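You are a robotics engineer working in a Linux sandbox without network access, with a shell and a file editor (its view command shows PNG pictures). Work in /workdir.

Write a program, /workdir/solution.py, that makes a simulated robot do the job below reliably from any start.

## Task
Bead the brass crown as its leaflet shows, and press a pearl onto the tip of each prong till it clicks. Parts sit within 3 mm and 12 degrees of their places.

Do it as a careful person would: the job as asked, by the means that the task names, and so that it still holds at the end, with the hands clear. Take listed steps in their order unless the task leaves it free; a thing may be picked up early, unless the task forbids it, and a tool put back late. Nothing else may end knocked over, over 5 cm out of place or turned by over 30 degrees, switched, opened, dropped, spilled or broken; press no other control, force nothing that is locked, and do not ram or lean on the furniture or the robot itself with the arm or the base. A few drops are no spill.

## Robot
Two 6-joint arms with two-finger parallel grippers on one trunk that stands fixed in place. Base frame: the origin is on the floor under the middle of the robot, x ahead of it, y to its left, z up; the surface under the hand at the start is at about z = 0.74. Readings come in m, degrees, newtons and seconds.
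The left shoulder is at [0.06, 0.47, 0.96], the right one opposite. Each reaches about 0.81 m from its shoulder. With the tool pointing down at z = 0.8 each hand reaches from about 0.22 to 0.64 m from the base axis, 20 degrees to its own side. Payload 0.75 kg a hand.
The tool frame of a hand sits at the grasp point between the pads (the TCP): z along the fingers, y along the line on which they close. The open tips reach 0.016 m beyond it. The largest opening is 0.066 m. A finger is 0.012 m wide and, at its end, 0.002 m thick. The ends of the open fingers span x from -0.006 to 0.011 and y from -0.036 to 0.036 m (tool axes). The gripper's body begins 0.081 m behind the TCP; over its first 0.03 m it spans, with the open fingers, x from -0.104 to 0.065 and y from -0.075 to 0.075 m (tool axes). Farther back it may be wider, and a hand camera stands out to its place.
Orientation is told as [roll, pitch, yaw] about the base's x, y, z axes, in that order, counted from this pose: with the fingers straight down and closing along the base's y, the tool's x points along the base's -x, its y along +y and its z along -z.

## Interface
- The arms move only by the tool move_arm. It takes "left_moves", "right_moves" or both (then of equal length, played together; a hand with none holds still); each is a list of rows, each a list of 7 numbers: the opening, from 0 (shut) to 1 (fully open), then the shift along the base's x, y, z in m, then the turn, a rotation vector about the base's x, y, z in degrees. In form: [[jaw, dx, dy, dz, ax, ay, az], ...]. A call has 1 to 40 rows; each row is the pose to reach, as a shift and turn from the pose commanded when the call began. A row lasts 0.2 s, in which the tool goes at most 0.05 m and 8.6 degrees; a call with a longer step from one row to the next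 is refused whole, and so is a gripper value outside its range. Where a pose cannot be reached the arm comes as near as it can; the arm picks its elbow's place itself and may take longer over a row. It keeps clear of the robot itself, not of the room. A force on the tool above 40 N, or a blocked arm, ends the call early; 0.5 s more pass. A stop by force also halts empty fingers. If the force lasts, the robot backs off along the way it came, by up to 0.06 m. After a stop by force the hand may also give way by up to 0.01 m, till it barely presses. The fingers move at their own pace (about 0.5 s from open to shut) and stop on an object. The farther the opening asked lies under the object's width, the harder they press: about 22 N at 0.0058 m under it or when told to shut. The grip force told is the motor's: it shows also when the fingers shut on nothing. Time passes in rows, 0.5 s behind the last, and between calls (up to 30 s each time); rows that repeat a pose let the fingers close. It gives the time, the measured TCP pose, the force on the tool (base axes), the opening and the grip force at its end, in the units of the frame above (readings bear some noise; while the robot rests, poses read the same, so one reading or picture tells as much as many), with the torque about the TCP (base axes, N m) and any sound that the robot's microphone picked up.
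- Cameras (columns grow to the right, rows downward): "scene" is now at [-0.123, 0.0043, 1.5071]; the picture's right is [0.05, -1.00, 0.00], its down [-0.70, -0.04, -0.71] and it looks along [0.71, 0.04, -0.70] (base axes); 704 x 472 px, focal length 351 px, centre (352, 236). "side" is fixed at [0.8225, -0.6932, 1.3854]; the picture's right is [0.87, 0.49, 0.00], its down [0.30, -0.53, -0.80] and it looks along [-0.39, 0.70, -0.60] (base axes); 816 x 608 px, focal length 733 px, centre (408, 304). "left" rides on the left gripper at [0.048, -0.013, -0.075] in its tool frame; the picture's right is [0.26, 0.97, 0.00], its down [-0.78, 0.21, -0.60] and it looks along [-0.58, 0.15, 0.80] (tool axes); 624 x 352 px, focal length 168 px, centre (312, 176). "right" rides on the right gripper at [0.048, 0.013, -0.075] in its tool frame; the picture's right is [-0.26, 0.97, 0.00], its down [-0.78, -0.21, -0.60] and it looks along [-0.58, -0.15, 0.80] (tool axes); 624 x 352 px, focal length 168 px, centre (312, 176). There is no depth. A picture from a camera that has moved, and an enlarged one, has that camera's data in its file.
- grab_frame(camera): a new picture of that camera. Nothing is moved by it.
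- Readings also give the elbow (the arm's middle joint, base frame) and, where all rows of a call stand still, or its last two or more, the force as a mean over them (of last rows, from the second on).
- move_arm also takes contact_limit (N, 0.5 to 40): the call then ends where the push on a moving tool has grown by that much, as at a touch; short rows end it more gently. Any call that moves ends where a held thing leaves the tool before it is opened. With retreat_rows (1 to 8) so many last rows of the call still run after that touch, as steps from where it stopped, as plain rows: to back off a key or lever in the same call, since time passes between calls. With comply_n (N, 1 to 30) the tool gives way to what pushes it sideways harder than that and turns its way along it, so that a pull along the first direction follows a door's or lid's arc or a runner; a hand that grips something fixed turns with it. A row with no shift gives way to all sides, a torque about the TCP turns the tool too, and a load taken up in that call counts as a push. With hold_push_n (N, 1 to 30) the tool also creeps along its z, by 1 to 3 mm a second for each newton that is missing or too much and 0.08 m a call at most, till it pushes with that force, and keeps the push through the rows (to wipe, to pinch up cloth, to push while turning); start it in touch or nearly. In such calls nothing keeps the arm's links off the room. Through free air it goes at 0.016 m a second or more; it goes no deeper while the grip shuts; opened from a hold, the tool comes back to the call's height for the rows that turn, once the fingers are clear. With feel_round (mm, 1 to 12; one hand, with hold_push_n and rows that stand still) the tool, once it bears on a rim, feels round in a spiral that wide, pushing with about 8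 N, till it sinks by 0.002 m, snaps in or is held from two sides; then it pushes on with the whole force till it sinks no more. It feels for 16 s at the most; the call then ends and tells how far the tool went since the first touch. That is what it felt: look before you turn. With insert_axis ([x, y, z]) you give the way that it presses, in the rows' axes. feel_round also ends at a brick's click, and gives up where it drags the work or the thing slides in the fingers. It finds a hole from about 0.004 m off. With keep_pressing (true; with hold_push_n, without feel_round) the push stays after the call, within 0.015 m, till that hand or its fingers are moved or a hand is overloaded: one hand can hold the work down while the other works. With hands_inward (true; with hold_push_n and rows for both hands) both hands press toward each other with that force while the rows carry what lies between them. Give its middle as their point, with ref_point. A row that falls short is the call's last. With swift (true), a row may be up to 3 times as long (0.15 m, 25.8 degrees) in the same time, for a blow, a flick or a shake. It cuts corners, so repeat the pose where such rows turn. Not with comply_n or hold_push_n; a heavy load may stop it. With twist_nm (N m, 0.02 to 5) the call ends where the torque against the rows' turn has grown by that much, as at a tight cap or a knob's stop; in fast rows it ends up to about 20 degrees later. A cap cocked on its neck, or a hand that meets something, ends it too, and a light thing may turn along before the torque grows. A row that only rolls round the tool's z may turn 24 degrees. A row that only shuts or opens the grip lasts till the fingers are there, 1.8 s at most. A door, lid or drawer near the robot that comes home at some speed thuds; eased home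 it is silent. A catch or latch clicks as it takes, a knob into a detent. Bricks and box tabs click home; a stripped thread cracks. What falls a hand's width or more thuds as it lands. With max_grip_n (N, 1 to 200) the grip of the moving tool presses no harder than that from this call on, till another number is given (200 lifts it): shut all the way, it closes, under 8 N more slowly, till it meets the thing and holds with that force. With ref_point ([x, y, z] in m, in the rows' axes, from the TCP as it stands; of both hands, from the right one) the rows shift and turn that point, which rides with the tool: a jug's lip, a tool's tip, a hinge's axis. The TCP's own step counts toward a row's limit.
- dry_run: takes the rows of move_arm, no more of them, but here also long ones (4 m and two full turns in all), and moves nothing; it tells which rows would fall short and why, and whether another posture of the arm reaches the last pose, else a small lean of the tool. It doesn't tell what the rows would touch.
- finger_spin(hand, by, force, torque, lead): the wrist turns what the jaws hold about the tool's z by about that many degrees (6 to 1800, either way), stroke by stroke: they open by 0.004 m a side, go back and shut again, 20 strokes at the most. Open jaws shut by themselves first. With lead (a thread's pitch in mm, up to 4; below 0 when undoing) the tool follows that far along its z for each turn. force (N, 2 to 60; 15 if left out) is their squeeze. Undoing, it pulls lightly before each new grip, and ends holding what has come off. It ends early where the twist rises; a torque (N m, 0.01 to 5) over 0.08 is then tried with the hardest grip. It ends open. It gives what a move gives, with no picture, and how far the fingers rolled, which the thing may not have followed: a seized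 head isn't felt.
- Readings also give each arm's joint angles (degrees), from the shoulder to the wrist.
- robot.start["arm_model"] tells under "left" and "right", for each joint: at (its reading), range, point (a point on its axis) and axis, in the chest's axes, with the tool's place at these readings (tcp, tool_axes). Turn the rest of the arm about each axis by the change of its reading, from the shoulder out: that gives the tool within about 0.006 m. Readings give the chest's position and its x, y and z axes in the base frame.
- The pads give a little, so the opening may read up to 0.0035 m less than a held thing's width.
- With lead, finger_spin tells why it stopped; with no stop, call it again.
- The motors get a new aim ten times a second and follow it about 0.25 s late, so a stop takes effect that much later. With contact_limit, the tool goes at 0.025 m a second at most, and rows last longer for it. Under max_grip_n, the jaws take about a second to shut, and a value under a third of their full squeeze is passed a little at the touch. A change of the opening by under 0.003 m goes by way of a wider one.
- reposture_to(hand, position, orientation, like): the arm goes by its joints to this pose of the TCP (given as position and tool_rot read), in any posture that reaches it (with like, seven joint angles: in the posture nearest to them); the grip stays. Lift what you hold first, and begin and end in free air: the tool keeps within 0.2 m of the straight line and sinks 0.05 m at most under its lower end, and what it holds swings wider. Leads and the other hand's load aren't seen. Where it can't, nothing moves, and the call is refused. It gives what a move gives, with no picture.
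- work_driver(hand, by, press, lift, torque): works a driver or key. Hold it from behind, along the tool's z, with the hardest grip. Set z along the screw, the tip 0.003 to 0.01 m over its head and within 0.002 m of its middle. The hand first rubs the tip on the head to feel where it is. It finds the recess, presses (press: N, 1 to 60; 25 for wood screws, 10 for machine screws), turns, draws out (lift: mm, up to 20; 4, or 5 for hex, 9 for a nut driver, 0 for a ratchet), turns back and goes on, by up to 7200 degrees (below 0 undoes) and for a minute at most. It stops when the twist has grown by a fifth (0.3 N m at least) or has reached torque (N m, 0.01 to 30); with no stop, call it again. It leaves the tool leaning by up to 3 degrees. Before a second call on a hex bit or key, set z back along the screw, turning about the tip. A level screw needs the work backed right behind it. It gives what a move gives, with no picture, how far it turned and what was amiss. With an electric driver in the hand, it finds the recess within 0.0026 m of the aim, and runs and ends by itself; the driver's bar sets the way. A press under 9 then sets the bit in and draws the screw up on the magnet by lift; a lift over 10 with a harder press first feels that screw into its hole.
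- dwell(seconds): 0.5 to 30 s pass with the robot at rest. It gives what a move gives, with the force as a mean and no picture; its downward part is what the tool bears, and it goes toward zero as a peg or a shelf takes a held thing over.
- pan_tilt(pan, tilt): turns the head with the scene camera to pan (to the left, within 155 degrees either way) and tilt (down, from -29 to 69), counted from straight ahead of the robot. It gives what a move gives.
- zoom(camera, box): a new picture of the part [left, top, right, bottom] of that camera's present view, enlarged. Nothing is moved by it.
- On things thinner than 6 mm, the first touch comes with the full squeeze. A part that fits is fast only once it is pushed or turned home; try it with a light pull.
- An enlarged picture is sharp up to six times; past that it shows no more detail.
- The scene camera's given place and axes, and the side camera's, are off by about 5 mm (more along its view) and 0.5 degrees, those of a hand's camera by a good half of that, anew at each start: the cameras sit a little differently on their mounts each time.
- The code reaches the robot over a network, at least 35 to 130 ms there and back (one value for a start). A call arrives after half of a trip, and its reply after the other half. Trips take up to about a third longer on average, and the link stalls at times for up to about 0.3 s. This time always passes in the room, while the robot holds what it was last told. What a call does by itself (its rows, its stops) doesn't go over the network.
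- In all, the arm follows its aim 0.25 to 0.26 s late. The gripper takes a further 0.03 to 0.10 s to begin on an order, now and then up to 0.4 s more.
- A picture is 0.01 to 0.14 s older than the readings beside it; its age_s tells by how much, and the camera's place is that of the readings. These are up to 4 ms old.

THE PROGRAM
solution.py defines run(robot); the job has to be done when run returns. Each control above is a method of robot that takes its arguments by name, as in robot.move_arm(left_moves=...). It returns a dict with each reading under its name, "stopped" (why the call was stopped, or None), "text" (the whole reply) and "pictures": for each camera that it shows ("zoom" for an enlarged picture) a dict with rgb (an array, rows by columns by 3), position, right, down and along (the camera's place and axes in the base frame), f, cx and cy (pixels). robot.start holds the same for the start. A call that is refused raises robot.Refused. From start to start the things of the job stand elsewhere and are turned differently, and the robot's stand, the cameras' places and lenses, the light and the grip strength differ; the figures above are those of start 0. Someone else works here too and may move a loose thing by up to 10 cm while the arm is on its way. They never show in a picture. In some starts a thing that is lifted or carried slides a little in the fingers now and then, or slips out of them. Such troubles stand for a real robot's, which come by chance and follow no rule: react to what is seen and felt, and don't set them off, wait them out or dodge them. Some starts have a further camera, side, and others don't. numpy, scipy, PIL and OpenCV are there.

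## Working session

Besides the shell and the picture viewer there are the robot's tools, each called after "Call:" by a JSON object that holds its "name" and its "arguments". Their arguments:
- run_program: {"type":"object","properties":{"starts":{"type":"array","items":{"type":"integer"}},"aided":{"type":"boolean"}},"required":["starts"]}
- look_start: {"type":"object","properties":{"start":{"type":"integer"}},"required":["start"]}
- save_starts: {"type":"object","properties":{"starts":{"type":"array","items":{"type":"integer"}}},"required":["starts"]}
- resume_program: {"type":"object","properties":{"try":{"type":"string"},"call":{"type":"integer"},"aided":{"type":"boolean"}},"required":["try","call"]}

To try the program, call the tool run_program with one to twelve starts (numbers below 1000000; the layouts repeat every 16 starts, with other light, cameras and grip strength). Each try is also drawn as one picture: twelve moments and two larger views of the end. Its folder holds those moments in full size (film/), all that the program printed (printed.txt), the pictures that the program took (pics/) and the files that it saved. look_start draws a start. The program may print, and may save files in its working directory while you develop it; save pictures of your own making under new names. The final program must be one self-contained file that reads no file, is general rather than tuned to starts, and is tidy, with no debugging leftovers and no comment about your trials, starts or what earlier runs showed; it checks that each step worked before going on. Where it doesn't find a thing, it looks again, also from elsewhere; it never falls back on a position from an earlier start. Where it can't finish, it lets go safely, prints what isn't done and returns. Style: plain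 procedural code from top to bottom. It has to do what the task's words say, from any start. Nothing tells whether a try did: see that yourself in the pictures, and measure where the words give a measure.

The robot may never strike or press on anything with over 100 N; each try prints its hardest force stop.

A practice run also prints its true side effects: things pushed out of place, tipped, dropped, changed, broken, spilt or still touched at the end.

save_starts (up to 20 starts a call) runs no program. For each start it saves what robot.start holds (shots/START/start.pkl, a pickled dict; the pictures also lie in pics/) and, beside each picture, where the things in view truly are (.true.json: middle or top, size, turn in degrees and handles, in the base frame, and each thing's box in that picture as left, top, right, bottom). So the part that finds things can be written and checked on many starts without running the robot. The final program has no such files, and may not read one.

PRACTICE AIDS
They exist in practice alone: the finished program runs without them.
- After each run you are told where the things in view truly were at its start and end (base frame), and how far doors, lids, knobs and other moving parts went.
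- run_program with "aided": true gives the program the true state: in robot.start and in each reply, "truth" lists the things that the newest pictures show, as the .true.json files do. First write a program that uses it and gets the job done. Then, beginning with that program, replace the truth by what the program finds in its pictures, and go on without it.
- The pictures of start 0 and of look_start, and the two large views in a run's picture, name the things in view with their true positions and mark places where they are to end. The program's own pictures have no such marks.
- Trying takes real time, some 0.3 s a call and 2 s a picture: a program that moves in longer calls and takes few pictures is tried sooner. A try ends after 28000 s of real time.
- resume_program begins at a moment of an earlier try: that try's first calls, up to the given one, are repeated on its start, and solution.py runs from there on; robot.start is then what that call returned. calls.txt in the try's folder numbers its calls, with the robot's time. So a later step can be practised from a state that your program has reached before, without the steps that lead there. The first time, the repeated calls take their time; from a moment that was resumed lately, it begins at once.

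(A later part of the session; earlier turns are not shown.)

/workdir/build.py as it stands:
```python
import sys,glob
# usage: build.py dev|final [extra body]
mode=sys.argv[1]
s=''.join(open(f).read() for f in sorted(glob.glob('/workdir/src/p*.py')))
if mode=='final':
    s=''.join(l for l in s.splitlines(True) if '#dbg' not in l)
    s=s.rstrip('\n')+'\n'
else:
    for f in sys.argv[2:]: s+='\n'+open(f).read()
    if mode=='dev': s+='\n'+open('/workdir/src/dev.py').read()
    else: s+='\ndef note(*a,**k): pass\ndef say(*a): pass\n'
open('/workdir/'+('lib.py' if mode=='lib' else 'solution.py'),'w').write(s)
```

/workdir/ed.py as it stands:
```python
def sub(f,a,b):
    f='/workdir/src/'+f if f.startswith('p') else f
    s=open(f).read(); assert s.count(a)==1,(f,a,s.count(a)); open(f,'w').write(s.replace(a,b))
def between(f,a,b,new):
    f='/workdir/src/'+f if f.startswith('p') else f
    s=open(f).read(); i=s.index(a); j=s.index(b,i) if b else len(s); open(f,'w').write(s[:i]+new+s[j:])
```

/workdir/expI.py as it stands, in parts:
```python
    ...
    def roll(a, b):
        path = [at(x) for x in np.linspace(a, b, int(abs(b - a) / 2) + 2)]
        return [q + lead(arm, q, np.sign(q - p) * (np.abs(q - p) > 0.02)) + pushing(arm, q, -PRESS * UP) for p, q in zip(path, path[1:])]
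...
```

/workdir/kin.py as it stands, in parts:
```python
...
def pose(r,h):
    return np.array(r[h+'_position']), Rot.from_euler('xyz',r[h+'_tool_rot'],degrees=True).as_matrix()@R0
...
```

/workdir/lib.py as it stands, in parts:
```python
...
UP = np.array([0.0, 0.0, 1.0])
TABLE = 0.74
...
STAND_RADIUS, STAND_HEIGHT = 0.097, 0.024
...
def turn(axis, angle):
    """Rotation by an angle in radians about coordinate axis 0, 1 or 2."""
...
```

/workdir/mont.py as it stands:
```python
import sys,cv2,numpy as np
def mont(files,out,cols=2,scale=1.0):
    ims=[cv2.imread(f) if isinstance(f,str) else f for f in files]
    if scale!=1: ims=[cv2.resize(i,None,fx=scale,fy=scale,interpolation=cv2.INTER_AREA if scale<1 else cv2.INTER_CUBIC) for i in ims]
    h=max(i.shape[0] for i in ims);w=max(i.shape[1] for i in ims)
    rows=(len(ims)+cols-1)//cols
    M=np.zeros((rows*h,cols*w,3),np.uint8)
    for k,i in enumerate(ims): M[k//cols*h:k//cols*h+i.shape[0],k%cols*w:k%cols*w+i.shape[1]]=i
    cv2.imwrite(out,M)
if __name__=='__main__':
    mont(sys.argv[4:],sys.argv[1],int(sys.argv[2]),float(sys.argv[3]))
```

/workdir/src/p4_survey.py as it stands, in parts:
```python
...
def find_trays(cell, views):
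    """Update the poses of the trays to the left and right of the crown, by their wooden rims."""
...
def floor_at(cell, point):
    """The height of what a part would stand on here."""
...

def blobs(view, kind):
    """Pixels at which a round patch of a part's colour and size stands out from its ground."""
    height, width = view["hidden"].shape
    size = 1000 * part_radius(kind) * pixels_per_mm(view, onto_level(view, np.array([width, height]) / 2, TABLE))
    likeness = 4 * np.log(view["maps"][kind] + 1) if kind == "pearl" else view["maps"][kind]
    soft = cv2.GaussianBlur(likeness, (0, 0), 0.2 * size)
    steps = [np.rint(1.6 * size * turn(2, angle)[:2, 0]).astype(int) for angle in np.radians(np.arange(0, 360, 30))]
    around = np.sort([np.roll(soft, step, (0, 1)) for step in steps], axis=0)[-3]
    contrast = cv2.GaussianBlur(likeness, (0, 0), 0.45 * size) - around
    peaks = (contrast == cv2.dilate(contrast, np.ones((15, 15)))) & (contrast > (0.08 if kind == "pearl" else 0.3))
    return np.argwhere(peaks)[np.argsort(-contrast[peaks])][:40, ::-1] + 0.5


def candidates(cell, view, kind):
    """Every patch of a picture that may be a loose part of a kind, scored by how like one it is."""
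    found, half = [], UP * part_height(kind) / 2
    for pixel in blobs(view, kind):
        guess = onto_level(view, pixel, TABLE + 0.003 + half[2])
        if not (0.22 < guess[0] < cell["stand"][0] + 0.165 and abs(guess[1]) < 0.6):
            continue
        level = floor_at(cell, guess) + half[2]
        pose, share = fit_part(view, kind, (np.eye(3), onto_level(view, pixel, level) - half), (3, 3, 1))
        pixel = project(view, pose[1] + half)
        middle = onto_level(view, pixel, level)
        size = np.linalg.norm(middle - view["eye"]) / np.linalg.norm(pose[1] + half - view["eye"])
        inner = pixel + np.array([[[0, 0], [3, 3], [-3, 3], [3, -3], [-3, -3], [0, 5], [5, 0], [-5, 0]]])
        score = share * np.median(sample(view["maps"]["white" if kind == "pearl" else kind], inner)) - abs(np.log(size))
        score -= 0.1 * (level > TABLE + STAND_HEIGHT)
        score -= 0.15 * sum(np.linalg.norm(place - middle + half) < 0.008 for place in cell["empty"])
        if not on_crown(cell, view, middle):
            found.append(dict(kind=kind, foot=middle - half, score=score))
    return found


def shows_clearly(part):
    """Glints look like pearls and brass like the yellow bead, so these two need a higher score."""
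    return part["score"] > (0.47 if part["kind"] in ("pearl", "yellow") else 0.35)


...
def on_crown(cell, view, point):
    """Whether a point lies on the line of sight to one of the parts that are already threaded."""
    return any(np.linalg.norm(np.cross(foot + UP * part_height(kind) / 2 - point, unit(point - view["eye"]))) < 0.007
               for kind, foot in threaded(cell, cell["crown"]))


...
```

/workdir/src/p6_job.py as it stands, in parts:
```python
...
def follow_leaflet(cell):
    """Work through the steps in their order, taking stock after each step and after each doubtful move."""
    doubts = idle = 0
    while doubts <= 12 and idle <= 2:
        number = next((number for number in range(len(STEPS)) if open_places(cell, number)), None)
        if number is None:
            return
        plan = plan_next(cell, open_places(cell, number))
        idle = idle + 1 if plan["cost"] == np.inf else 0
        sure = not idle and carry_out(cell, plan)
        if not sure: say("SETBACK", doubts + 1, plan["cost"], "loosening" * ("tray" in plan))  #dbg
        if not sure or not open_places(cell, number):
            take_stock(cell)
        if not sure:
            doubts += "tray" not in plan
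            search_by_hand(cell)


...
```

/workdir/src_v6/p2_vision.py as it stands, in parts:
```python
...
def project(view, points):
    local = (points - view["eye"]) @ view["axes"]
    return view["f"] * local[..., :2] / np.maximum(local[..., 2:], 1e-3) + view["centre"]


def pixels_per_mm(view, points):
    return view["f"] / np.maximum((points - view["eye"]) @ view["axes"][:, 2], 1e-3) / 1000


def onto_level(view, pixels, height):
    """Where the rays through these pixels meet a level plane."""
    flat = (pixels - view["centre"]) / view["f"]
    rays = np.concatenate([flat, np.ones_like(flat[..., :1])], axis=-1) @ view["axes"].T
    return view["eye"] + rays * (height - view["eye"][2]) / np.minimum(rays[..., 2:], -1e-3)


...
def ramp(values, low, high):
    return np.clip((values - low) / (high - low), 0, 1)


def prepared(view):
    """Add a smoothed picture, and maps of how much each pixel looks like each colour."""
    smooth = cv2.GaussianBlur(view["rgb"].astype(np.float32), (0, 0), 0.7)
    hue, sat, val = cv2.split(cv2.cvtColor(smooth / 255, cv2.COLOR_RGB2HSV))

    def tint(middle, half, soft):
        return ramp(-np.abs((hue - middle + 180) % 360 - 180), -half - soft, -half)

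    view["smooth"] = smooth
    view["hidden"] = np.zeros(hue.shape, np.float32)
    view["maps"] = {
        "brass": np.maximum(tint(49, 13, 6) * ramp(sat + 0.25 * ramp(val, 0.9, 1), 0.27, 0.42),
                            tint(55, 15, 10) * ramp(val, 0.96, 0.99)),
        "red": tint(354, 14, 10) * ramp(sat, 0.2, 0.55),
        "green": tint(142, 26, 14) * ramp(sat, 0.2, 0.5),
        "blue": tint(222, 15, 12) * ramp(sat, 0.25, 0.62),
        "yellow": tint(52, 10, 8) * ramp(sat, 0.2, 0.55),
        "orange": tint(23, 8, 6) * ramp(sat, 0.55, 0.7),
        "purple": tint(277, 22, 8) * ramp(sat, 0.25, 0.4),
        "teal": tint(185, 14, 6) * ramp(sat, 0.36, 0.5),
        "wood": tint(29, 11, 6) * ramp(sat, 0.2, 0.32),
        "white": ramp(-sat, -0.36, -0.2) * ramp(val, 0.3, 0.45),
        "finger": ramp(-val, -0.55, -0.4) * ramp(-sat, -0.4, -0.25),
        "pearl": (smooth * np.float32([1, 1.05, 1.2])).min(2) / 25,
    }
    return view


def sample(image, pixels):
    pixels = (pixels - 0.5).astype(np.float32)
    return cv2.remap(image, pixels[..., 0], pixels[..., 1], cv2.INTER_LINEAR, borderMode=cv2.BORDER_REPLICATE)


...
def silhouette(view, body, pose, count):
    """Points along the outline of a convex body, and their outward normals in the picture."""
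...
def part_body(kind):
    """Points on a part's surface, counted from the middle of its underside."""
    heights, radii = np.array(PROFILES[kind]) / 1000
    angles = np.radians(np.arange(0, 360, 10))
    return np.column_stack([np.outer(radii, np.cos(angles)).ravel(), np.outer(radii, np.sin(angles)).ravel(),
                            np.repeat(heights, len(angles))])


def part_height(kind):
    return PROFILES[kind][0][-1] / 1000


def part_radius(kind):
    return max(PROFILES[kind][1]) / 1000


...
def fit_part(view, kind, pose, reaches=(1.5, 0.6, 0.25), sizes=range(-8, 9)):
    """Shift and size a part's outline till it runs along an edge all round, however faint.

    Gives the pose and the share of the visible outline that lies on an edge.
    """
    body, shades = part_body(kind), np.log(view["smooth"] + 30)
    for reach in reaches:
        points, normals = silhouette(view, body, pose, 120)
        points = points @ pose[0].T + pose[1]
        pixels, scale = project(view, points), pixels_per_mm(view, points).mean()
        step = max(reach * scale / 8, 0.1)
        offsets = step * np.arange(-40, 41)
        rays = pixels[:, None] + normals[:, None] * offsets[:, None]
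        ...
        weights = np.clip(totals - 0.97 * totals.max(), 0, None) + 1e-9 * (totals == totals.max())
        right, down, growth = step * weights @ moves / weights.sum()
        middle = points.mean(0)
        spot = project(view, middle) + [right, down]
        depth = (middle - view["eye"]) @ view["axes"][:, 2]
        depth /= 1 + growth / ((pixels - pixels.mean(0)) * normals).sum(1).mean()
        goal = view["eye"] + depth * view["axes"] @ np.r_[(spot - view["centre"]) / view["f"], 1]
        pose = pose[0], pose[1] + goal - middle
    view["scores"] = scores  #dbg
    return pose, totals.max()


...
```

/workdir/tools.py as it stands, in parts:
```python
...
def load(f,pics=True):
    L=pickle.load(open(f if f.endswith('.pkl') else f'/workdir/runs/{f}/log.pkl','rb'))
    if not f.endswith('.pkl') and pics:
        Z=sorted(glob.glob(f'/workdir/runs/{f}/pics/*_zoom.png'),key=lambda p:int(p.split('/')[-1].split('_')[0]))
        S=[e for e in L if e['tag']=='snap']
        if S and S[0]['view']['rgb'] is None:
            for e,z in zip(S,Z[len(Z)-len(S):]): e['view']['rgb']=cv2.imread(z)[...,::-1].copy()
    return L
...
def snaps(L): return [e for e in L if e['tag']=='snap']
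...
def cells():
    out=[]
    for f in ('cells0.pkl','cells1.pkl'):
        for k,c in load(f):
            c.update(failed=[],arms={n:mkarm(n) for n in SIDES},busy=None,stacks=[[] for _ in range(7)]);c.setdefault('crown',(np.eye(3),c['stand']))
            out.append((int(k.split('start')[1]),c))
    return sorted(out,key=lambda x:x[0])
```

View /workdir/pics/m.png

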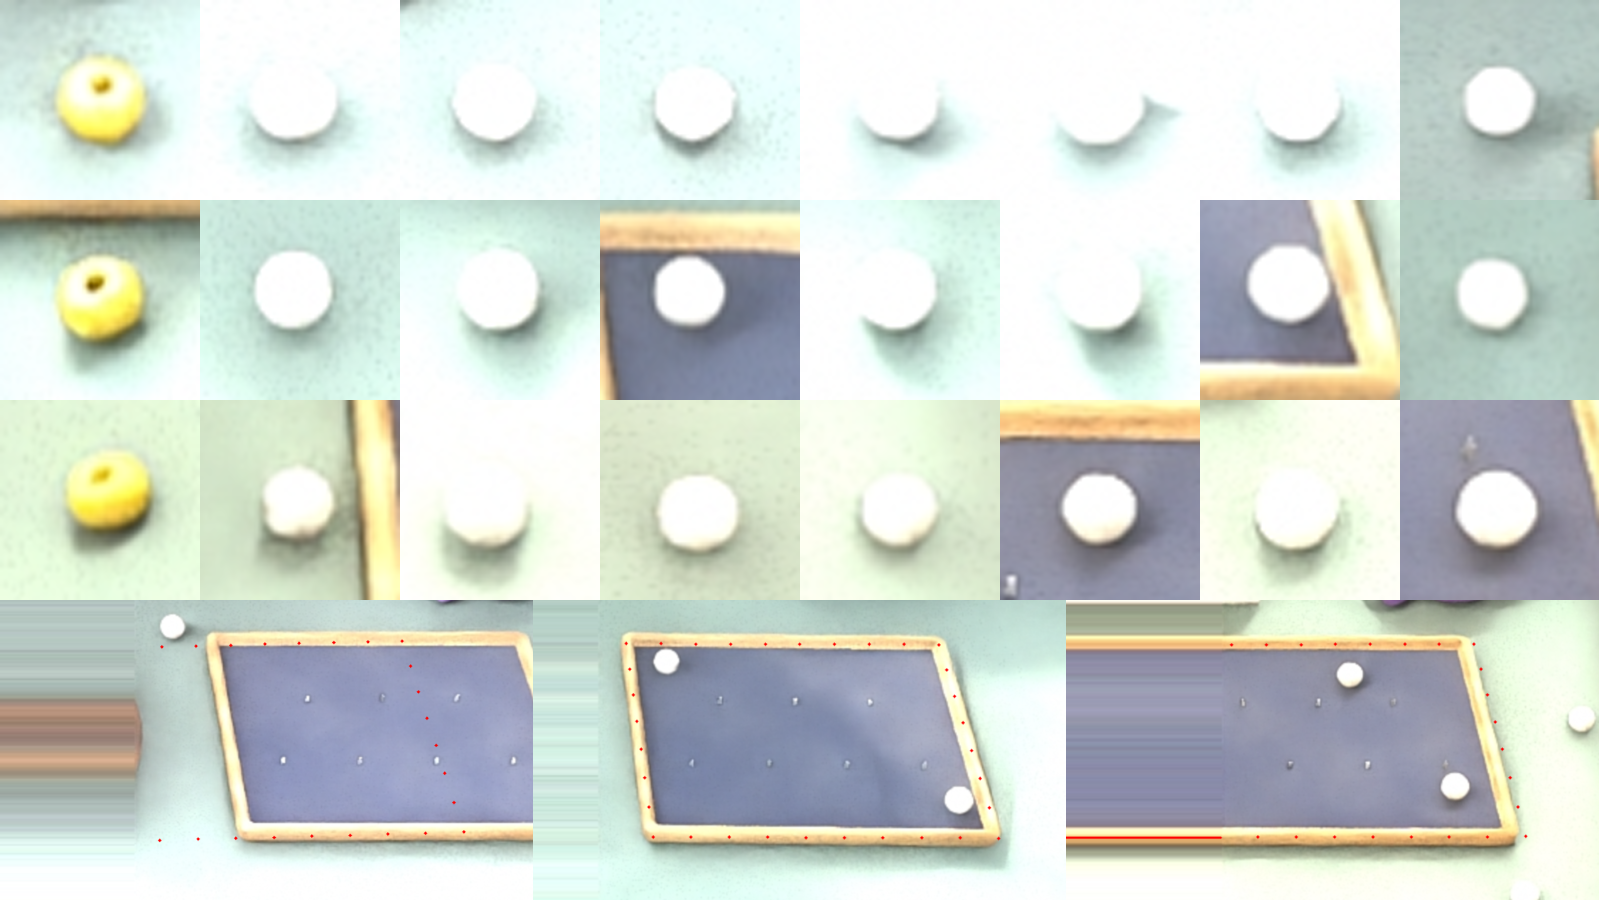

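```bash
cd /workdir && python3 - <<'E'
from ed import *
sub('p2_vision.py','''    view["smooth"] = smooth
''','''    glare = ramp(val, 0.93, 0.99)
    view["smooth"] = smooth
''')
sub('p2_vision.py','tint(52, 10, 8) * ramp(sat, 0.2, 0.55)','tint(52, 10, 8) * ramp(sat * (1 + glare), 0.2, 0.55)')
sub('p2_vision.py','"wood": tint(29, 11, 6) * ramp(sat, 0.2, 0.32),','"wood": tint(29 + 10 * glare, 11 + 10 * glare, 6) * ramp(sat * (1 + 0.5 * glare), 0.2, 0.32),')
between('p4_survey.py','def blobs(','def candidates(','''def blobs(view, kind):
    """Pixels at which a round patch of a part's colour and size stands out from its ground.

    On a ground as bright as itself, a pearl stands out only from the shade at its foot.
    """
    height, width = view["hidden"].shape
    size = 1000 * part_radius(kind) * pixels_per_mm(view, onto_level(view, np.array([width, height]) / 2, TABLE))
    likeness = 4 * np.log(view["maps"][kind] + 1) if kind == "pearl" else view["maps"][kind]
    soft, middle = (cv2.GaussianBlur(likeness, (0, 0), share * size) for share in (0.2, 0.45))

    def around(radius):
        steps = [np.rint(radius * size * turn(2, angle)[:2, 0]).astype(int) for angle in np.radians(np.arange(0, 360, 30))]
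        return np.sort([np.roll(soft, step, (0, 1)) for step in steps], axis=0)

    contrast = middle - around(1.6)[-3]
    if kind == "pearl":
        contrast = np.maximum(contrast, np.minimum(middle, around(3)[2]) - around(1.25)[3])
    peaks = (contrast == cv2.dilate(contrast, np.ones((15, 15)))) & (contrast > (0.08 if kind == "pearl" else 0.3))
    return np.argwhere(peaks)[np.argsort(-contrast[peaks])][:60, ::-1] + 0.5


''')
E
python3 build.py lib; cat > t49.py <<'E'
from tools import *
import sys,time
for d in [d for r in sys.argv[1:] for d in sorted(glob.glob(f'runs/{r}*'))]:
    L=load(d[5:]); S=snaps(L); sv=[e for e in L if e['tag']=='survey'][0]
    k=[i for i,e in enumerate(L) if e is sv][0]; V=snaps(L[:k])[-3:]
    cell=dict(stand=sv['stand'],crown=sv['crown'],trays={},homes={},empty=[],stacks=[[] for _ in range(7)])
    views=[prepared(e['view']) for e in V]
    T={}
    for e in V:
        for t in e['truth'] or []: T[tuple(np.round(t['centre'],2))]=t
    T=list(T.values())
    import lib; sc=[]; lib.note=lambda tag,**k: sc.append(round(float(k['best']),2)) if tag=='trays' else None
    t0=time.time(); find_trays(cell,views); t1=time.time()
    C=[p for v in views for kind in ('pearl','yellow') for p in candidates(cell,v,kind)]
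    P=[]
    for p in sorted(C,key=lambda p:-p['score']):
        if p['score']>0.25 and all(np.linalg.norm(p['foot']-q['foot'])>0.012 for q in P): P.append(p)
    def err(p):
        e=min([np.array(t['centre'])-p['foot'] for t in T if t['name'].startswith(p['kind'])],key=np.linalg.norm,default=np.ones(3))[:2]*1000
        return '%d,%d'%tuple(e) if np.linalg.norm(e)<20 else 'X(%d,%d)'%tuple(p['foot'][:2]*1000)
    print(d[5:],sc,[v[1][:2].round(3).tolist() for v in cell['trays'].values()],'%.1f %.1f'%(t1-t0,time.time()-t1)); print('  ',' '.join('%s%d:%s'%(p['kind'][:2],100*p['score'],err(p)) for p in P))
E
python3 t49.py 065
```

```text
065_start213 [0.72, 0.53] [[0.578, 0.197], [0.568, -0.288]] 2.1 3.6
   pe80:1,0 pe53:1,-1 pe43:1,0 pe37:0,0 pe35:0,0 ye33:1,0 pe33:X(685,-61) pe30:X(684,-41) pe29:X(568,-127) pe28:0,0 pe25:0,0
065_start248 [0.7, 0.56] [[0.569, 0.244], [0.557, -0.256]] 2.3 3.8
   pe83:-4,-5 pe82:-6,-4 ye64:-2,-3 pe41:X(688,25) pe39:X(689,-9) pe28:X(570,251)
065_start26 [0.81, 0.74] [[0.564, 0.281], [0.56, -0.197]] 2.6 4.7
   pe84:7,7 pe83:7,7 ye54:3,9 pe35:6,5 pe30:X(673,15) pe29:X(493,363)
065_start271 [0.83, 0.82] [[0.598, 0.258], [0.579, -0.192]] 2.3 3.7
   pe83:-10,2 pe81:-9,2 pe74:-11,3 pe72:-12,3 ye57:-7,4
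```

```bash
cd /workdir && python3 - <<'E'
from ed import *
between('p4_survey.py','    contrast = middle - around(1.6)[-3]','def candidates(','''    pixels = peaks(middle - around(1.6)[-3], 0.08 if kind == "pearl" else 0.3)
    if kind == "pearl":
        pixels += peaks((middle - around(1.25)[3]) * (around(3)[1] > middle - 0.3) * view["maps"]["blank"], 0.08)
    return pixels


''')
sub('p4_survey.py','def blobs(','''def peaks(image, least):
    """The pixels of the highest peaks in a map."""
    tops = (image == cv2.dilate(image, np.ones((15, 15)))) & (image > least)
    return list(np.argwhere(tops)[np.argsort(-image[tops])][:40, ::-1] + 0.5)


def blobs(''')
sub('p2_vision.py','''        "finger": ramp''','''        "blank": ramp(smooth.min(2), 244, 252),
        "finger": ramp''')
sub('p4_survey.py','''        score -= 0.1 * (level''','''        rim = project(view, pose[1] + half + 1.2 * (silhouette(view, part_body(kind), pose, 24)[0] - half))
        score += 0.5 * min(sample(view["maps"]["blank"], rim[None]).mean(), 2 * share) * (kind == "pearl")
        score -= 0.1 * (level''')
E
python3 build.py lib; python3 t49.py 065
```

```text
065_start213 [0.72, 0.53] [[0.578, 0.197], [0.568, -0.288]] 2.8 5.4
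   pe81:1,0 pe56:0,0 pe55:0,0 pe53:1,0 pe53:1,-1 pe50:0,0 pe45:1,0 pe39:X(536,244) ye33:1,0 pe32:X(536,-113) pe31:X(588,207) pe30:X(587,252) pe30:X(568,-127) pe26:X(343,121) pe26:X(567,25)
065_start248 [0.7, 0.56] [[0.569, 0.244], [0.557, -0.256]] 2.7 4.8
   pe83:-4,-5 pe82:-6,-4 pe80:-4,-5 pe77:-5,-4 ye64:-2,-3 pe54:-5,-3 pe52:-5,-4 pe51:-5,-3 pe36:X(578,222) pe32:X(552,245) pe29:X(560,275) pe28:X(717,189) pe28:X(566,250) pe25:X(374,212) pe25:X(516,-30)
065_start26 [0.81, 0.74] [[0.564, 0.281], [0.56, -0.197]] 3.3 5.3
   pe84:7,7 pe83:7,7 pe74:8,7 pe68:6,7 pe67:X(733,-133) pe58:7,7 ye54:3,9 pe52:6,5 pe44:7,7 pe39:X(621,280) pe37:X(721,-82) pe36:X(709,-126) pe36:X(721,-101) pe31:X(494,362) pe26:X(584,361)
065_start271 [0.83, 0.82] [[0.598, 0.258], [0.579, -0.192]] 2.8 2.9
   pe83:-10,2 pe81:-9,2 pe75:-9,2 pe74:-11,3 pe74:-9,3 pe73:-9,3 pe72:-12,3 ye57:-7,4 pe30:X(600,344) pe25:X(672,-251)
```

```bash
cd /workdir && python3 - <<'E'
from tools import *
R=[]
for k,c in cells():
    for p in c['parts']: R.append(np.r_[(p['foot']-c['stand'])[:2],p['foot'][:2],k])
R=np.array(R)
print(R[np.argsort(-R[:,0])][:10].round(3).tolist()); print(R[:,2].min(),R[:,3].min(),R[:,3].max())
E
```

```text
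[[0.141, 0.268, 0.713, 0.223, 1.0], [0.135, 0.27, 0.693, 0.221, 11.0], [0.132, 0.321, 0.712, 0.365, 2.0], [0.13, 0.24, 0.703, 0.287, 10.0], [0.122, 0.313, 0.691, 0.361, 4.0], [0.12, 0.32, 0.696, 0.271, 12.0], [0.116, -0.239, 0.692, -0.287, 12.0], [0.111, -0.213, 0.679, -0.25, 6.0], [0.109, 0.334, 0.682, 0.274, 7.0], [0.099, -0.277, 0.662, -0.224, 3.0]]
0.3268597796648197 -0.4674366053524184 0.4849427665477334
```

```bash
cd /workdir && python3 - <<'E'
from ed import *
between('p4_survey.py','def candidates(','def shows_clearly(','''def on_table(cell, point):
    """Whether a point lies on the open table, short of the leaflet and the pouches."""
    ahead, aside = (point - cell["stand"])[:2]
    return point[0] > 0.22 and abs(point[1]) < 0.6 and ahead < (0.13 if abs(aside) < 0.2 else 0.165)


def candidates(cell, view, kind):
    """Every patch of a picture that may be a loose part of a kind, scored by how like one it is."""
    found, half = [], UP * part_height(kind) / 2
    for pixel in blobs(view, kind):
        guess = onto_level(view, pixel, TABLE + 0.003 + half[2])
        if not on_table(cell, guess):
            continue
        level = floor_at(cell, guess) + half[2]
        pose, share = fit_part(view, kind, (np.eye(3), onto_level(view, pixel, level) - half), (3, 3, 1))
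        pixel = project(view, pose[1] + half)
        middle = onto_level(view, pixel, level)
        size = np.linalg.norm(middle - view["eye"]) / np.linalg.norm(pose[1] + half - view["eye"])
        inner = pixel + np.array([[[0, 0], [3, 3], [-3, 3], [3, -3], [-3, -3], [0, 5], [5, 0], [-5, 0]]])
        score = share * np.median(sample(view["maps"]["white" if kind == "pearl" else kind], inner)) - abs(np.log(size))
        score -= 0.1 * (level > TABLE + STAND_HEIGHT)
        score -= 0.15 * sum(np.linalg.norm(place - middle + half) < 0.008 for place in cell["empty"])
        if not on_crown(cell, view, middle):
            found.append(dict(kind=kind, foot=middle - half, score=score))
    return found


''')
sub('p2_vision.py','''    view["scores"] = scores  #dbg
    return pose, totals.max()''','''    view["scores"] = scores  #dbg
    lost = sample(view["maps"]["blank"], (pixels + 1.5 * scale * normals)[None, seen]).mean() * (kind == "pearl")
    return pose, totals.max() + min(lost / 2, totals.max())''')
sub('p2_vision.py','''    Gives the pose and the share of the visible outline that lies on an edge.
''','''    Gives the pose and the share of the visible outline that lies on an edge. Where a pearl meets
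    a blank white ground no edge can show, and its outline counts half.
''')
sub('p6_job.py','''        if not sure:
            doubts += "tray" not in plan
''','''        if not sure and "tray" not in plan:
            doubts += 1
''')
E
python3 build.py lib; python3 t49.py 065; python3 build.py dev
```

```text
065_start213 [0.72, 0.53] [[0.578, 0.197], [0.568, -0.288]] 3.1 4.0
   pe81:1,0 pe56:0,0 pe56:0,0 pe53:1,0 pe53:1,-1 pe51:0,0 pe45:1,0 pe39:X(536,244) ye33:1,0 pe32:X(536,-113) pe31:X(588,207) pe30:X(587,252) pe30:X(568,-127) pe29:X(343,121) pe26:X(567,25)
065_start248 [0.7, 0.56] [[0.569, 0.244], [0.557, -0.256]] 3.0 4.5
   pe83:-4,-5 pe82:-6,-4 pe80:-4,-5 pe77:-5,-4 ye64:-2,-3 pe54:-5,-3 pe52:-5,-4 pe50:-5,-3 pe36:X(578,222) pe32:X(552,245) pe29:X(560,275) pe28:X(566,250) pe25:X(374,212) pe25:X(516,-30)
065_start26 [0.81, 0.74] [[0.564, 0.281], [0.56, -0.197]] 2.4 3.7
   pe84:7,7 pe83:7,7 pe74:8,7 pe68:6,7 pe58:7,7 ye54:3,9 pe53:6,5 pe44:7,7 pe38:X(621,280) pe30:X(494,362) pe27:X(584,361)
065_start271 [0.83, 0.82] [[0.598, 0.258], [0.579, -0.192]] 2.3 2.6
   pe83:-10,2 pe81:-9,2 pe75:-9,2 pe74:-11,3 pe74:-9,3 pe73:-9,3 pe72:-12,3 ye57:-7,4 pe30:X(600,344) pe25:X(672,-251)
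```

Call:
{"name": "run_program", "arguments": {"starts": [213,248,271,236,258,235,266,240], "aided": true}}

```text
start 213: the program ran to its end; ended at 2192 s after 1410 calls; force stops 0; side effects: none; picture: runs/066_start213/film.png
truly, at the start (base frame, m): blue crown bead middle [0.432, 0.099, 0.747], turned 105.0 degrees; green crown bead middle [0.449, -0.008, 0.747], turned 128.0 degrees; red crown bead middle [0.339, 0.136, 0.749], turned -117.0 degrees; green crown bead middle [0.546, 0.389, 0.747], turned 155.0 degrees; red crown bead middle [0.526, 0.256, 0.756], turned 54.0 degrees; yellow crown bead middle [0.446, -0.067, 0.745], turned -52.0 degrees; red crown bead middle [0.598, 0.338, 0.749], turned 74.0 degrees; green crown bead middle [0.439, 0.146, 0.747], turned -96.0 degrees; blue crown bead middle [0.477, 0.357, 0.747], turned -35.0 degrees; pearl middle [0.451, -0.427, 0.747], turned -97.0 degrees; pearl middle [0.525, -0.439, 0.747], turned 62.0 degrees; pearl middle [0.566, -0.431, 0.747], turned 44.0 degrees; pearl middle [0.408, -0.133, 0.747], turned 129.0 degrees; pearl middle [0.349, -0.256, 0.747], turned 147.0 degrees; pearl middle [0.44, -0.186, 0.747], turned -72.0 degrees; pearl middle [0.659, -0.17, 0.747], turned -122.0 degrees
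truly, at the end (base frame, m): blue crown bead middle [0.562, -0.127, 0.789], turned 87.0 degrees; green crown bead middle [0.53, -0.114, 0.789], turned 116.0 degrees; red crown bead middle [0.506, -0.088, 0.791], turned -139.0 degrees; green crown bead middle [0.496, -0.054, 0.789], turned 137.0 degrees; red crown bead middle [0.496, -0.054, 0.806], turned 48.0 degrees; yellow crown bead middle [0.495, -0.055, 0.821], turned -54.0 degrees; red crown bead middle [0.502, -0.02, 0.791], turned 45.0 degrees; green crown bead middle [0.523, 0.008, 0.789], turned -96.0 degrees; blue crown bead middle [0.555, 0.023, 0.789], turned -61.0 degrees; pearl middle [0.505, -0.089, 0.809], turned -62.0 degrees; pearl middle [0.495, -0.055, 0.835], turned 108.0 degrees; pearl middle [0.454, 0.028, 0.747], turned 65.0 degrees; pearl middle [0.408, -0.133, 0.747], turned 129.0 degrees; pearl middle [0.529, -0.115, 0.805], turned 150.0 degrees; pearl middle [0.563, -0.127, 0.805], turned -54.0 degrees; pearl middle [0.659, -0.17, 0.747], turned -122.0 degrees
 262 SETBACK 1 32.6779 loosening
 395 SETBACK 1 -1.7191 
 467 NO CLICK True [-0.3 -2.3 1.3] [1.2 0.2 1.0]
 475 SETBACK 2 -0.4157 
 571 SETBACK 3 2.2349 
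 638 SETBACK 4 1.8806 
 714 SETBACK 5 1.8699 
 807 SETBACK 6 1.8708 
 918 SETBACK 7 1.8793 
1004 SETBACK 8 1.8886 
1096 SETBACK 9 1.8695 
1175 SETBACK 10 1.8724 
1254 SETBACK 11 1.8685 
1333 SETBACK 12 1.8772 
1405 SETBACK 13 1.8707 
Not done: no pearl on prong 1; no pearl on prong 2; no pearl on prong 3
wall 2210 cpu 254

start 248: the program ran to its end; ended at 867 s after 505 calls; force stops 0; side effects: none; picture: runs/066_start248/film.png
truly, at the start (base frame, m): blue crown bead middle [0.664, 0.264, 0.747], turned 135.0 degrees; green crown bead middle [0.362, 0.22, 0.747], turned 166.0 degrees; red crown bead middle [0.521, 0.297, 0.755], turned 75.0 degrees; green crown bead middle [0.439, 0.162, 0.747], turned -133.0 degrees; red crown bead middle [0.633, 0.119, 0.749], turned 39.0 degrees; yellow crown bead middle [0.467, 0.267, 0.745], turned -75.0 degrees; red crown bead middle [0.562, 0.229, 0.755], turned 61.0 degrees; green crown bead middle [0.617, 0.379, 0.747], turned -129.0 degrees; blue crown bead middle [0.572, 0.385, 0.747], turned 163.0 degrees; pearl middle [0.477, -0.12, 0.747], turned -17.0 degrees; pearl middle [0.437, 0.027, 0.747], turned -40.0 degrees; pearl middle [0.61, -0.189, 0.753], turned -177.0 degrees; pearl middle [0.434, -0.102, 0.747], turned -56.0 degrees; pearl middle [0.386, -0.029, 0.747], turned 170.0 degrees; pearl middle [0.498, -0.341, 0.753], turned -62.0 degrees; pearl middle [0.616, -0.13, 0.747], turned -144.0 degrees
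truly, at the end (base frame, m): blue crown bead middle [0.559, -0.075, 0.789], turned 81.0 degrees; green crown bead middle [0.521, 0.06, 0.789], turned 169.0 degrees; red crown bead middle [0.502, -0.037, 0.791], turned -18.0 degrees; green crown bead middle [0.525, -0.063, 0.789], turned -156.0 degrees; red crown bead middle [0.492, -0.003, 0.806], turned 26.0 degrees; yellow crown bead middle [0.492, -0.003, 0.821], turned -92.0 degrees; red crown bead middle [0.499, 0.033, 0.791], turned 35.0 degrees; green crown bead middle [0.492, -0.003, 0.789], turned -165.0 degrees; blue crown bead middle [0.553, 0.075, 0.789], turned 140.0 degrees; pearl middle [0.492, -0.002, 0.835], turned -14.0 degrees; pearl middle [0.559, -0.075, 0.805], turned -66.0 degrees; pearl middle [0.521, 0.06, 0.805], turned -134.0 degrees; pearl middle [0.502, -0.037, 0.809], turned -58.0 degrees; pearl middle [0.526, -0.063, 0.805], turned 159.0 degrees; pearl middle [0.499, 0.032, 0.809], turned -88.0 degrees; pearl middle [0.553, 0.075, 0.805], turned -113.0 degrees
The crown is beaded and every pearl is pressed home.
wall 753 cpu 82

start 271: the program ran to its end; ended at 1072 s after 575 calls; force stops 0; side effects: none; picture: runs/066_start271/film.png
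truly, at the start (base frame, m): blue crown bead middle [0.627, 0.201, 0.753], turned 136.0 degrees; green crown bead middle [0.634, 0.332, 0.753], turned -152.0 degrees; red crown bead middle [0.392, 0.193, 0.749], turned -83.0 degrees; green crown bead middle [0.645, 0.249, 0.753], turned -6.0 degrees; red crown bead middle [0.446, 0.353, 0.749], turned 90.0 degrees; yellow crown bead middle [0.432, 0.189, 0.745], turned -155.0 degrees; red crown bead middle [0.436, 0.252, 0.749], turned 82.0 degrees; green crown bead middle [0.65, 0.378, 0.747], turned -120.0 degrees; blue crown bead middle [0.474, 0.424, 0.747], turned -93.0 degrees; pearl middle [0.462, -0.068, 0.747], turned 49.0 degrees; pearl middle [0.532, -0.074, 0.747], turned 58.0 degrees; pearl middle [0.39, -0.134, 0.747], turned 98.0 degrees; pearl middle [0.508, -0.191, 0.753], turned -21.0 degrees; pearl middle [0.57, -0.114, 0.753], turned 165.0 degrees; pearl middle [0.4, -0.283, 0.747], turned -171.0 degrees; pearl middle [0.461, -0.339, 0.747], turned -87.0 degrees
truly, at the end (base frame, m): blue crown bead middle [0.556, -0.023, 0.789], turned 99.0 degrees; green crown bead middle [0.523, -0.009, 0.789], turned -170.0 degrees; red crown bead middle [0.5, 0.018, 0.791], turned -111.0 degrees; green crown bead middle [0.492, 0.053, 0.789], turned -62.0 degrees; red crown bead middle [0.501, 0.087, 0.791], turned 69.0 degrees; yellow crown bead middle [0.492, 0.053, 0.821], turned -159.0 degrees; red crown bead middle [0.492, 0.053, 0.806], turned 71.0 degrees; green crown bead middle [0.524, 0.113, 0.789], turned -82.0 degrees; blue crown bead middle [0.557, 0.127, 0.789], turned -126.0 degrees; pearl middle [0.556, -0.023, 0.805], turned 55.0 degrees; pearl middle [0.501, 0.087, 0.809], turned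 32.0 degrees; pearl middle [0.523, -0.009, 0.805], turned 101.0 degrees; pearl middle [0.525, 0.114, 0.805], turned 35.0 degrees; pearl middle [0.557, 0.127, 0.805], turned 159.0 degrees; pearl middle [0.501, 0.018, 0.809], turned -151.0 degrees; pearl middle [0.493, 0.053, 0.835], turned -57.0 degrees
 253 SETBACK 1 32.9628 loosening
The crown is beaded and every pearl is pressed home.
wall 883 cpu 90

start 236: the program ran to its end; ended at 894 s after 494 calls; force stops 0; side effects: none; picture: runs/066_start236/film.png
truly, at the start (base frame, m): blue crown bead middle [0.623, 0.349, 0.747], turned -92.0 degrees; green crown bead middle [0.686, 0.271, 0.747], turned 170.0 degrees; red crown bead middle [0.518, 0.274, 0.755], turned -63.0 degrees; green crown bead middle [0.421, 0.092, 0.747], turned -33.0 degrees; red crown bead middle [0.428, 0.018, 0.749], turned 119.0 degrees; yellow crown bead middle [0.36, 0.281, 0.745], turned -55.0 degrees; red crown bead middle [0.411, -0.089, 0.749], turned 101.0 degrees; green crown bead middle [0.483, 0.229, 0.747], turned 153.0 degrees; blue crown bead middle [0.572, 0.371, 0.747], turned 28.0 degrees; pearl middle [0.431, -0.224, 0.747], turned -136.0 degrees; pearl middle [0.578, -0.458, 0.747], turned -175.0 degrees; pearl middle [0.689, -0.288, 0.747], turned -176.0 degrees; pearl middle [0.514, -0.326, 0.753], turned 56.0 degrees; pearl middle [0.406, -0.023, 0.747], turned 103.0 degrees; pearl middle [0.621, -0.363, 0.753], turned -73.0 degrees; pearl middle [0.438, -0.266, 0.747], turned -38.0 degrees
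truly, at the end (base frame, m): blue crown bead middle [0.555, -0.123, 0.789], turned -135.0 degrees; green crown bead middle [0.491, -0.048, 0.789], turned 143.0 degrees; red crown bead middle [0.49, -0.048, 0.806], turned -9.0 degrees; green crown bead middle [0.521, 0.013, 0.789], turned -25.0 degrees; red crown bead middle [0.498, -0.014, 0.791], turned 126.0 degrees; yellow crown bead middle [0.49, -0.048, 0.821], turned -73.0 degrees; red crown bead middle [0.499, -0.083, 0.791], turned 100.0 degrees; green crown bead middle [0.522, -0.109, 0.789], turned 90.0 degrees; blue crown bead middle [0.554, 0.027, 0.789], turned -6.0 degrees; pearl middle [0.522, -0.11, 0.805], turned -130.0 degrees; pearl middle [0.49, -0.049, 0.835], turned -128.0 degrees; pearl middle [0.521, 0.013, 0.805], turned -154.0 degrees; pearl middle [0.555, -0.123, 0.805], turned 107.0 degrees; pearl middle [0.554, 0.027, 0.805], turned 114.0 degrees; pearl middle [0.499, -0.014, 0.809], turned -18.0 degrees; pearl middle [0.499, -0.083, 0.809], turned -24.0 degrees
 312 NO CLICK True [-0.6 1.9 1.6] [0.5 -0.0 2.1]
 320 SETBACK 1 -1.1289 
The crown is beaded and every pearl is pressed home.
wall 782 cpu 77

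start 258: the program ran to its end; ended at 48 s after 20 calls; force stops 0; side effects: none; picture: runs/066_start258/film.png
truly, at the start (base frame, m): blue crown bead middle [0.539, 0.266, 0.753], turned -148.0 degrees; green crown bead middle [0.519, 0.163, 0.747], turned -169.0 degrees; red crown bead middle [0.594, 0.435, 0.749], turned 157.0 degrees; green crown bead middle [0.623, 0.223, 0.754], turned -151.0 degrees; red crown bead middle [0.696, 0.37, 0.749], turned 105.0 degrees; yellow crown bead middle [0.538, 0.328, 0.751], turned -159.0 degrees; red crown bead middle [0.643, 0.429, 0.749], turned 33.0 degrees; green crown bead middle [0.438, 0.118, 0.747], turned 63.0 degrees; blue crown bead middle [0.386, 0.256, 0.747], turned -18.0 degrees; pearl middle [0.423, -0.166, 0.747], turned 80.0 degrees; pearl middle [0.514, -0.069, 0.747], turned -124.0 degrees; pearl middle [0.401, 0.011, 0.747], turned -123.0 degrees; pearl middle [0.365, -0.106, 0.747], turned -79.0 degrees; pearl middle [0.403, -0.28, 0.747], turned -26.0 degrees; pearl middle [0.545, -0.141, 0.753], turned -112.0 degrees; pearl middle [0.544, -0.23, 0.753], turned 58.0 degrees
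truly, at the end (base frame, m): blue crown bead middle [0.539, 0.266, 0.753], turned -148.0 degrees; green crown bead middle [0.519, 0.163, 0.747], turned -169.0 degrees; red crown bead middle [0.594, 0.435, 0.749], turned 157.0 degrees; green crown bead middle [0.623, 0.223, 0.754], turned -151.0 degrees; red crown bead middle [0.696, 0.37, 0.749], turned 105.0 degrees; yellow crown bead middle [0.538, 0.328, 0.751], turned -159.0 degrees; red crown bead middle [0.643, 0.429, 0.749], turned 33.0 degrees; green crown bead middle [0.438, 0.118, 0.747], turned 63.0 degrees; blue crown bead middle [0.386, 0.256, 0.747], turned -18.0 degrees; pearl middle [0.423, -0.166, 0.747], turned 80.0 degrees; pearl middle [0.514, -0.069, 0.747], turned -124.0 degrees; pearl middle [0.401, 0.011, 0.747], turned -123.0 degrees; pearl middle [0.365, -0.106, 0.747], turned -79.0 degrees; pearl middle [0.403, -0.28, 0.747], turned -26.0 degrees; pearl middle [0.545, -0.141, 0.753], turned -112.0 degrees; pearl middle [0.544, -0.23, 0.753], turned 58.0 degrees
Not done: no blue on prong 1; no green on prong 2; no red on prong 3; no green on prong 4; no red on prong 5; no green on prong 6; no blue on prong 7; no red on prong 4; no yellow on prong 4; no pearl on prong 1; no pearl on prong 2; no pearl on prong 3; no pearl on prong 4; no pearl on prong 5; no pearl on prong 6; no pearl on prong 7
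wall 75 cpu 19

start 235: the program ran to its end; ended at 990 s after 583 calls; force stops 0; side effects: none; picture: runs/066_start235/film.png
truly, at the start (base frame, m): blue crown bead middle [0.505, 0.251, 0.753], turned 165.0 degrees; green crown bead middle [0.543, 0.143, 0.753], turned 104.0 degrees; red crown bead middle [0.642, 0.323, 0.749], turned -122.0 degrees; green crown bead middle [0.709, 0.22, 0.747], turned 26.0 degrees; red crown bead middle [0.507, 0.178, 0.755], turned -85.0 degrees; yellow crown bead middle [0.53, 0.08, 0.745], turned 28.0 degrees; red crown bead middle [0.452, 0.113, 0.749], turned -41.0 degrees; green crown bead middle [0.579, 0.164, 0.753], turned 126.0 degrees; blue crown bead middle [0.558, 0.355, 0.747], turned -89.0 degrees; pearl middle [0.456, 0.073, 0.747], turned 4.0 degrees; pearl middle [0.582, -0.207, 0.753], turned -47.0 degrees; pearl middle [0.364, -0.285, 0.747], turned 86.0 degrees; pearl middle [0.518, -0.332, 0.753], turned -119.0 degrees; pearl middle [0.663, -0.268, 0.747], turned 67.0 degrees; pearl middle [0.401, -0.097, 0.747], turned -70.0 degrees; pearl middle [0.406, -0.25, 0.747], turned -83.0 degrees
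truly, at the end (base frame, m): blue crown bead middle [0.556, -0.125, 0.789], turned 108.0 degrees; green crown bead middle [0.523, -0.112, 0.789], turned 48.0 degrees; red crown bead middle [0.5, -0.015, 0.791], turned -155.0 degrees; green crown bead middle [0.492, -0.05, 0.789], turned -7.0 degrees; red crown bead middle [0.492, -0.05, 0.806], turned -128.0 degrees; yellow crown bead middle [0.492, -0.05, 0.821], turned 69.0 degrees; red crown bead middle [0.5, -0.085, 0.791], turned -63.0 degrees; green crown bead middle [0.524, 0.012, 0.789], turned 112.0 degrees; blue crown bead middle [0.556, 0.024, 0.789], turned -114.0 degrees; pearl middle [0.557, 0.025, 0.805], turned 10.0 degrees; pearl middle [0.501, -0.015, 0.809], turned -81.0 degrees; pearl middle [0.5, -0.084, 0.809], turned 96.0 degrees; pearl middle [0.492, -0.05, 0.835], turned -99.0 degrees; pearl middle [0.524, 0.011, 0.805], turned 125.0 degrees; pearl middle [0.556, -0.125, 0.805], turned -65.0 degrees; pearl middle [0.523, -0.112, 0.805], turned -75.0 degrees
 108 SETBACK 1 -0.5432 
The crown is beaded and every pearl is pressed home.
wall 813 cpu 82

start 266: the program ran to its end; ended at 972 s after 524 calls; force stops 0; side effects: none; picture: runs/066_start266/film.png
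truly, at the start (base frame, m): blue crown bead middle [0.701, 0.291, 0.747], turned 83.0 degrees; green crown bead middle [0.53, 0.299, 0.753], turned 48.0 degrees; red crown bead middle [0.415, 0.012, 0.749], turned -14.0 degrees; green crown bead middle [0.429, 0.387, 0.747], turned 77.0 degrees; red crown bead middle [0.619, 0.272, 0.756], turned -94.0 degrees; yellow crown bead middle [0.567, 0.447, 0.745], turned 105.0 degrees; red crown bead middle [0.635, 0.449, 0.749], turned -78.0 degrees; green crown bead middle [0.41, 0.051, 0.747], turned 117.0 degrees; blue crown bead middle [0.433, 0.263, 0.747], turned -119.0 degrees; pearl middle [0.572, -0.076, 0.747], turned -66.0 degrees; pearl middle [0.352, -0.129, 0.747], turned 24.0 degrees; pearl middle [0.503, -0.376, 0.747], turned -73.0 degrees; pearl middle [0.583, -0.346, 0.747], turned -137.0 degrees; pearl middle [0.614, -0.211, 0.753], turned -114.0 degrees; pearl middle [0.452, -0.285, 0.747], turned -67.0 degrees; pearl middle [0.525, -0.259, 0.753], turned 11.0 degrees
truly, at the end (base frame, m): blue crown bead middle [0.557, 0.126, 0.789], turned 56.0 degrees; green crown bead middle [0.524, 0.113, 0.789], turned 52.0 degrees; red crown bead middle [0.499, 0.018, 0.791], turned -25.0 degrees; green crown bead middle [0.491, 0.053, 0.789], turned 50.0 degrees; red crown bead middle [0.492, 0.052, 0.806], turned 140.0 degrees; yellow crown bead middle [0.491, 0.052, 0.821], turned 68.0 degrees; red crown bead middle [0.5, 0.087, 0.791], turned -118.0 degrees; green crown bead middle [0.522, -0.009, 0.789], turned 108.0 degrees; blue crown bead middle [0.554, -0.024, 0.789], turned -136.0 degrees; pearl middle [0.5, 0.087, 0.809], turned -69.0 degrees; pearl middle [0.557, 0.127, 0.805], turned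 54.0 degrees; pearl middle [0.491, 0.052, 0.835], turned -36.0 degrees; pearl middle [0.499, 0.018, 0.809], turned -104.0 degrees; pearl middle [0.554, -0.024, 0.805], turned -90.0 degrees; pearl middle [0.522, -0.009, 0.805], turned -49.0 degrees; pearl middle [0.524, 0.113, 0.805], turned 68.0 degrees
 257 SETBACK 1 32.6430 loosening
The crown is beaded and every pearl is pressed home.
wall 887 cpu 87

start 240: the program ran to its end; ended at 1408 s after 789 calls; force stops 0; side effects: none; picture: runs/066_start240/film.png
truly, at the start (base frame, m): blue crown bead middle [0.414, 0.231, 0.747], turned -51.0 degrees; green crown bead middle [0.465, 0.237, 0.747], turned 153.0 degrees; red crown bead middle [0.388, 0.153, 0.749], turned 123.0 degrees; green crown bead middle [0.602, 0.353, 0.747], turned 108.0 degrees; red crown bead middle [0.435, -0.115, 0.749], turned -16.0 degrees; yellow crown bead middle [0.458, 0.307, 0.745], turned -120.0 degrees; red crown bead middle [0.579, 0.165, 0.756], turned 46.0 degrees; green crown bead middle [0.661, 0.337, 0.747], turned 171.0 degrees; blue crown bead middle [0.457, 0.076, 0.747], turned 129.0 degrees; pearl middle [0.61, -0.303, 0.753], turned -147.0 degrees; pearl middle [0.528, -0.3, 0.753], turned 169.0 degrees; pearl middle [0.426, -0.294, 0.747], turned 79.0 degrees; pearl middle [0.654, -0.236, 0.753], turned -150.0 degrees; pearl middle [0.438, -0.249, 0.747], turned -5.0 degrees; pearl middle [0.427, -0.159, 0.747], turned 171.0 degrees; pearl middle [0.416, -0.381, 0.747], turned 136.0 degrees
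truly, at the end (base frame, m): blue crown bead middle [0.556, 0.026, 0.789], turned -67.0 degrees; green crown bead middle [0.522, -0.11, 0.789], turned 110.0 degrees; red crown bead middle [0.5, -0.014, 0.791], turned 120.0 degrees; green crown bead middle [0.492, -0.048, 0.789], turned 65.0 degrees; red crown bead middle [0.5, -0.083, 0.791], turned -17.0 degrees; yellow crown bead middle [0.492, -0.048, 0.821], turned -155.0 degrees; red crown bead middle [0.492, -0.048, 0.806], turned 25.0 degrees; green crown bead middle [0.523, 0.012, 0.789], turned 137.0 degrees; blue crown bead middle [0.555, -0.123, 0.789], turned 118.0 degrees; pearl middle [0.523, 0.013, 0.805], turned -127.0 degrees; pearl middle [0.556, 0.026, 0.805], turned -135.0 degrees; pearl middle [0.5, -0.083, 0.809], turned 96.0 degrees; pearl middle [0.5, -0.014, 0.809], turned -93.0 degrees; pearl middle [0.523, -0.11, 0.805], turned 6.0 degrees; pearl middle [0.555, -0.124, 0.805], turned -176.0 degrees; pearl middle [0.492, -0.048, 0.835], turned 160.0 degrees
  20 SETBACK 1 -1.8399 
 224 SETBACK 2 32.4274 loosening
 259 SETBACK 2 35.6623 loosening
 308 SETBACK 2 32.6329 loosening
 349 SETBACK 2 36.7471 loosening
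 395 SETBACK 2 32.7152 loosening
 425 SETBACK 2 36.2989 loosening
 513 SETBACK 2 32.7890 loosening
The crown is beaded and every pearl is pressed home.
wall 1357 cpu 202
```

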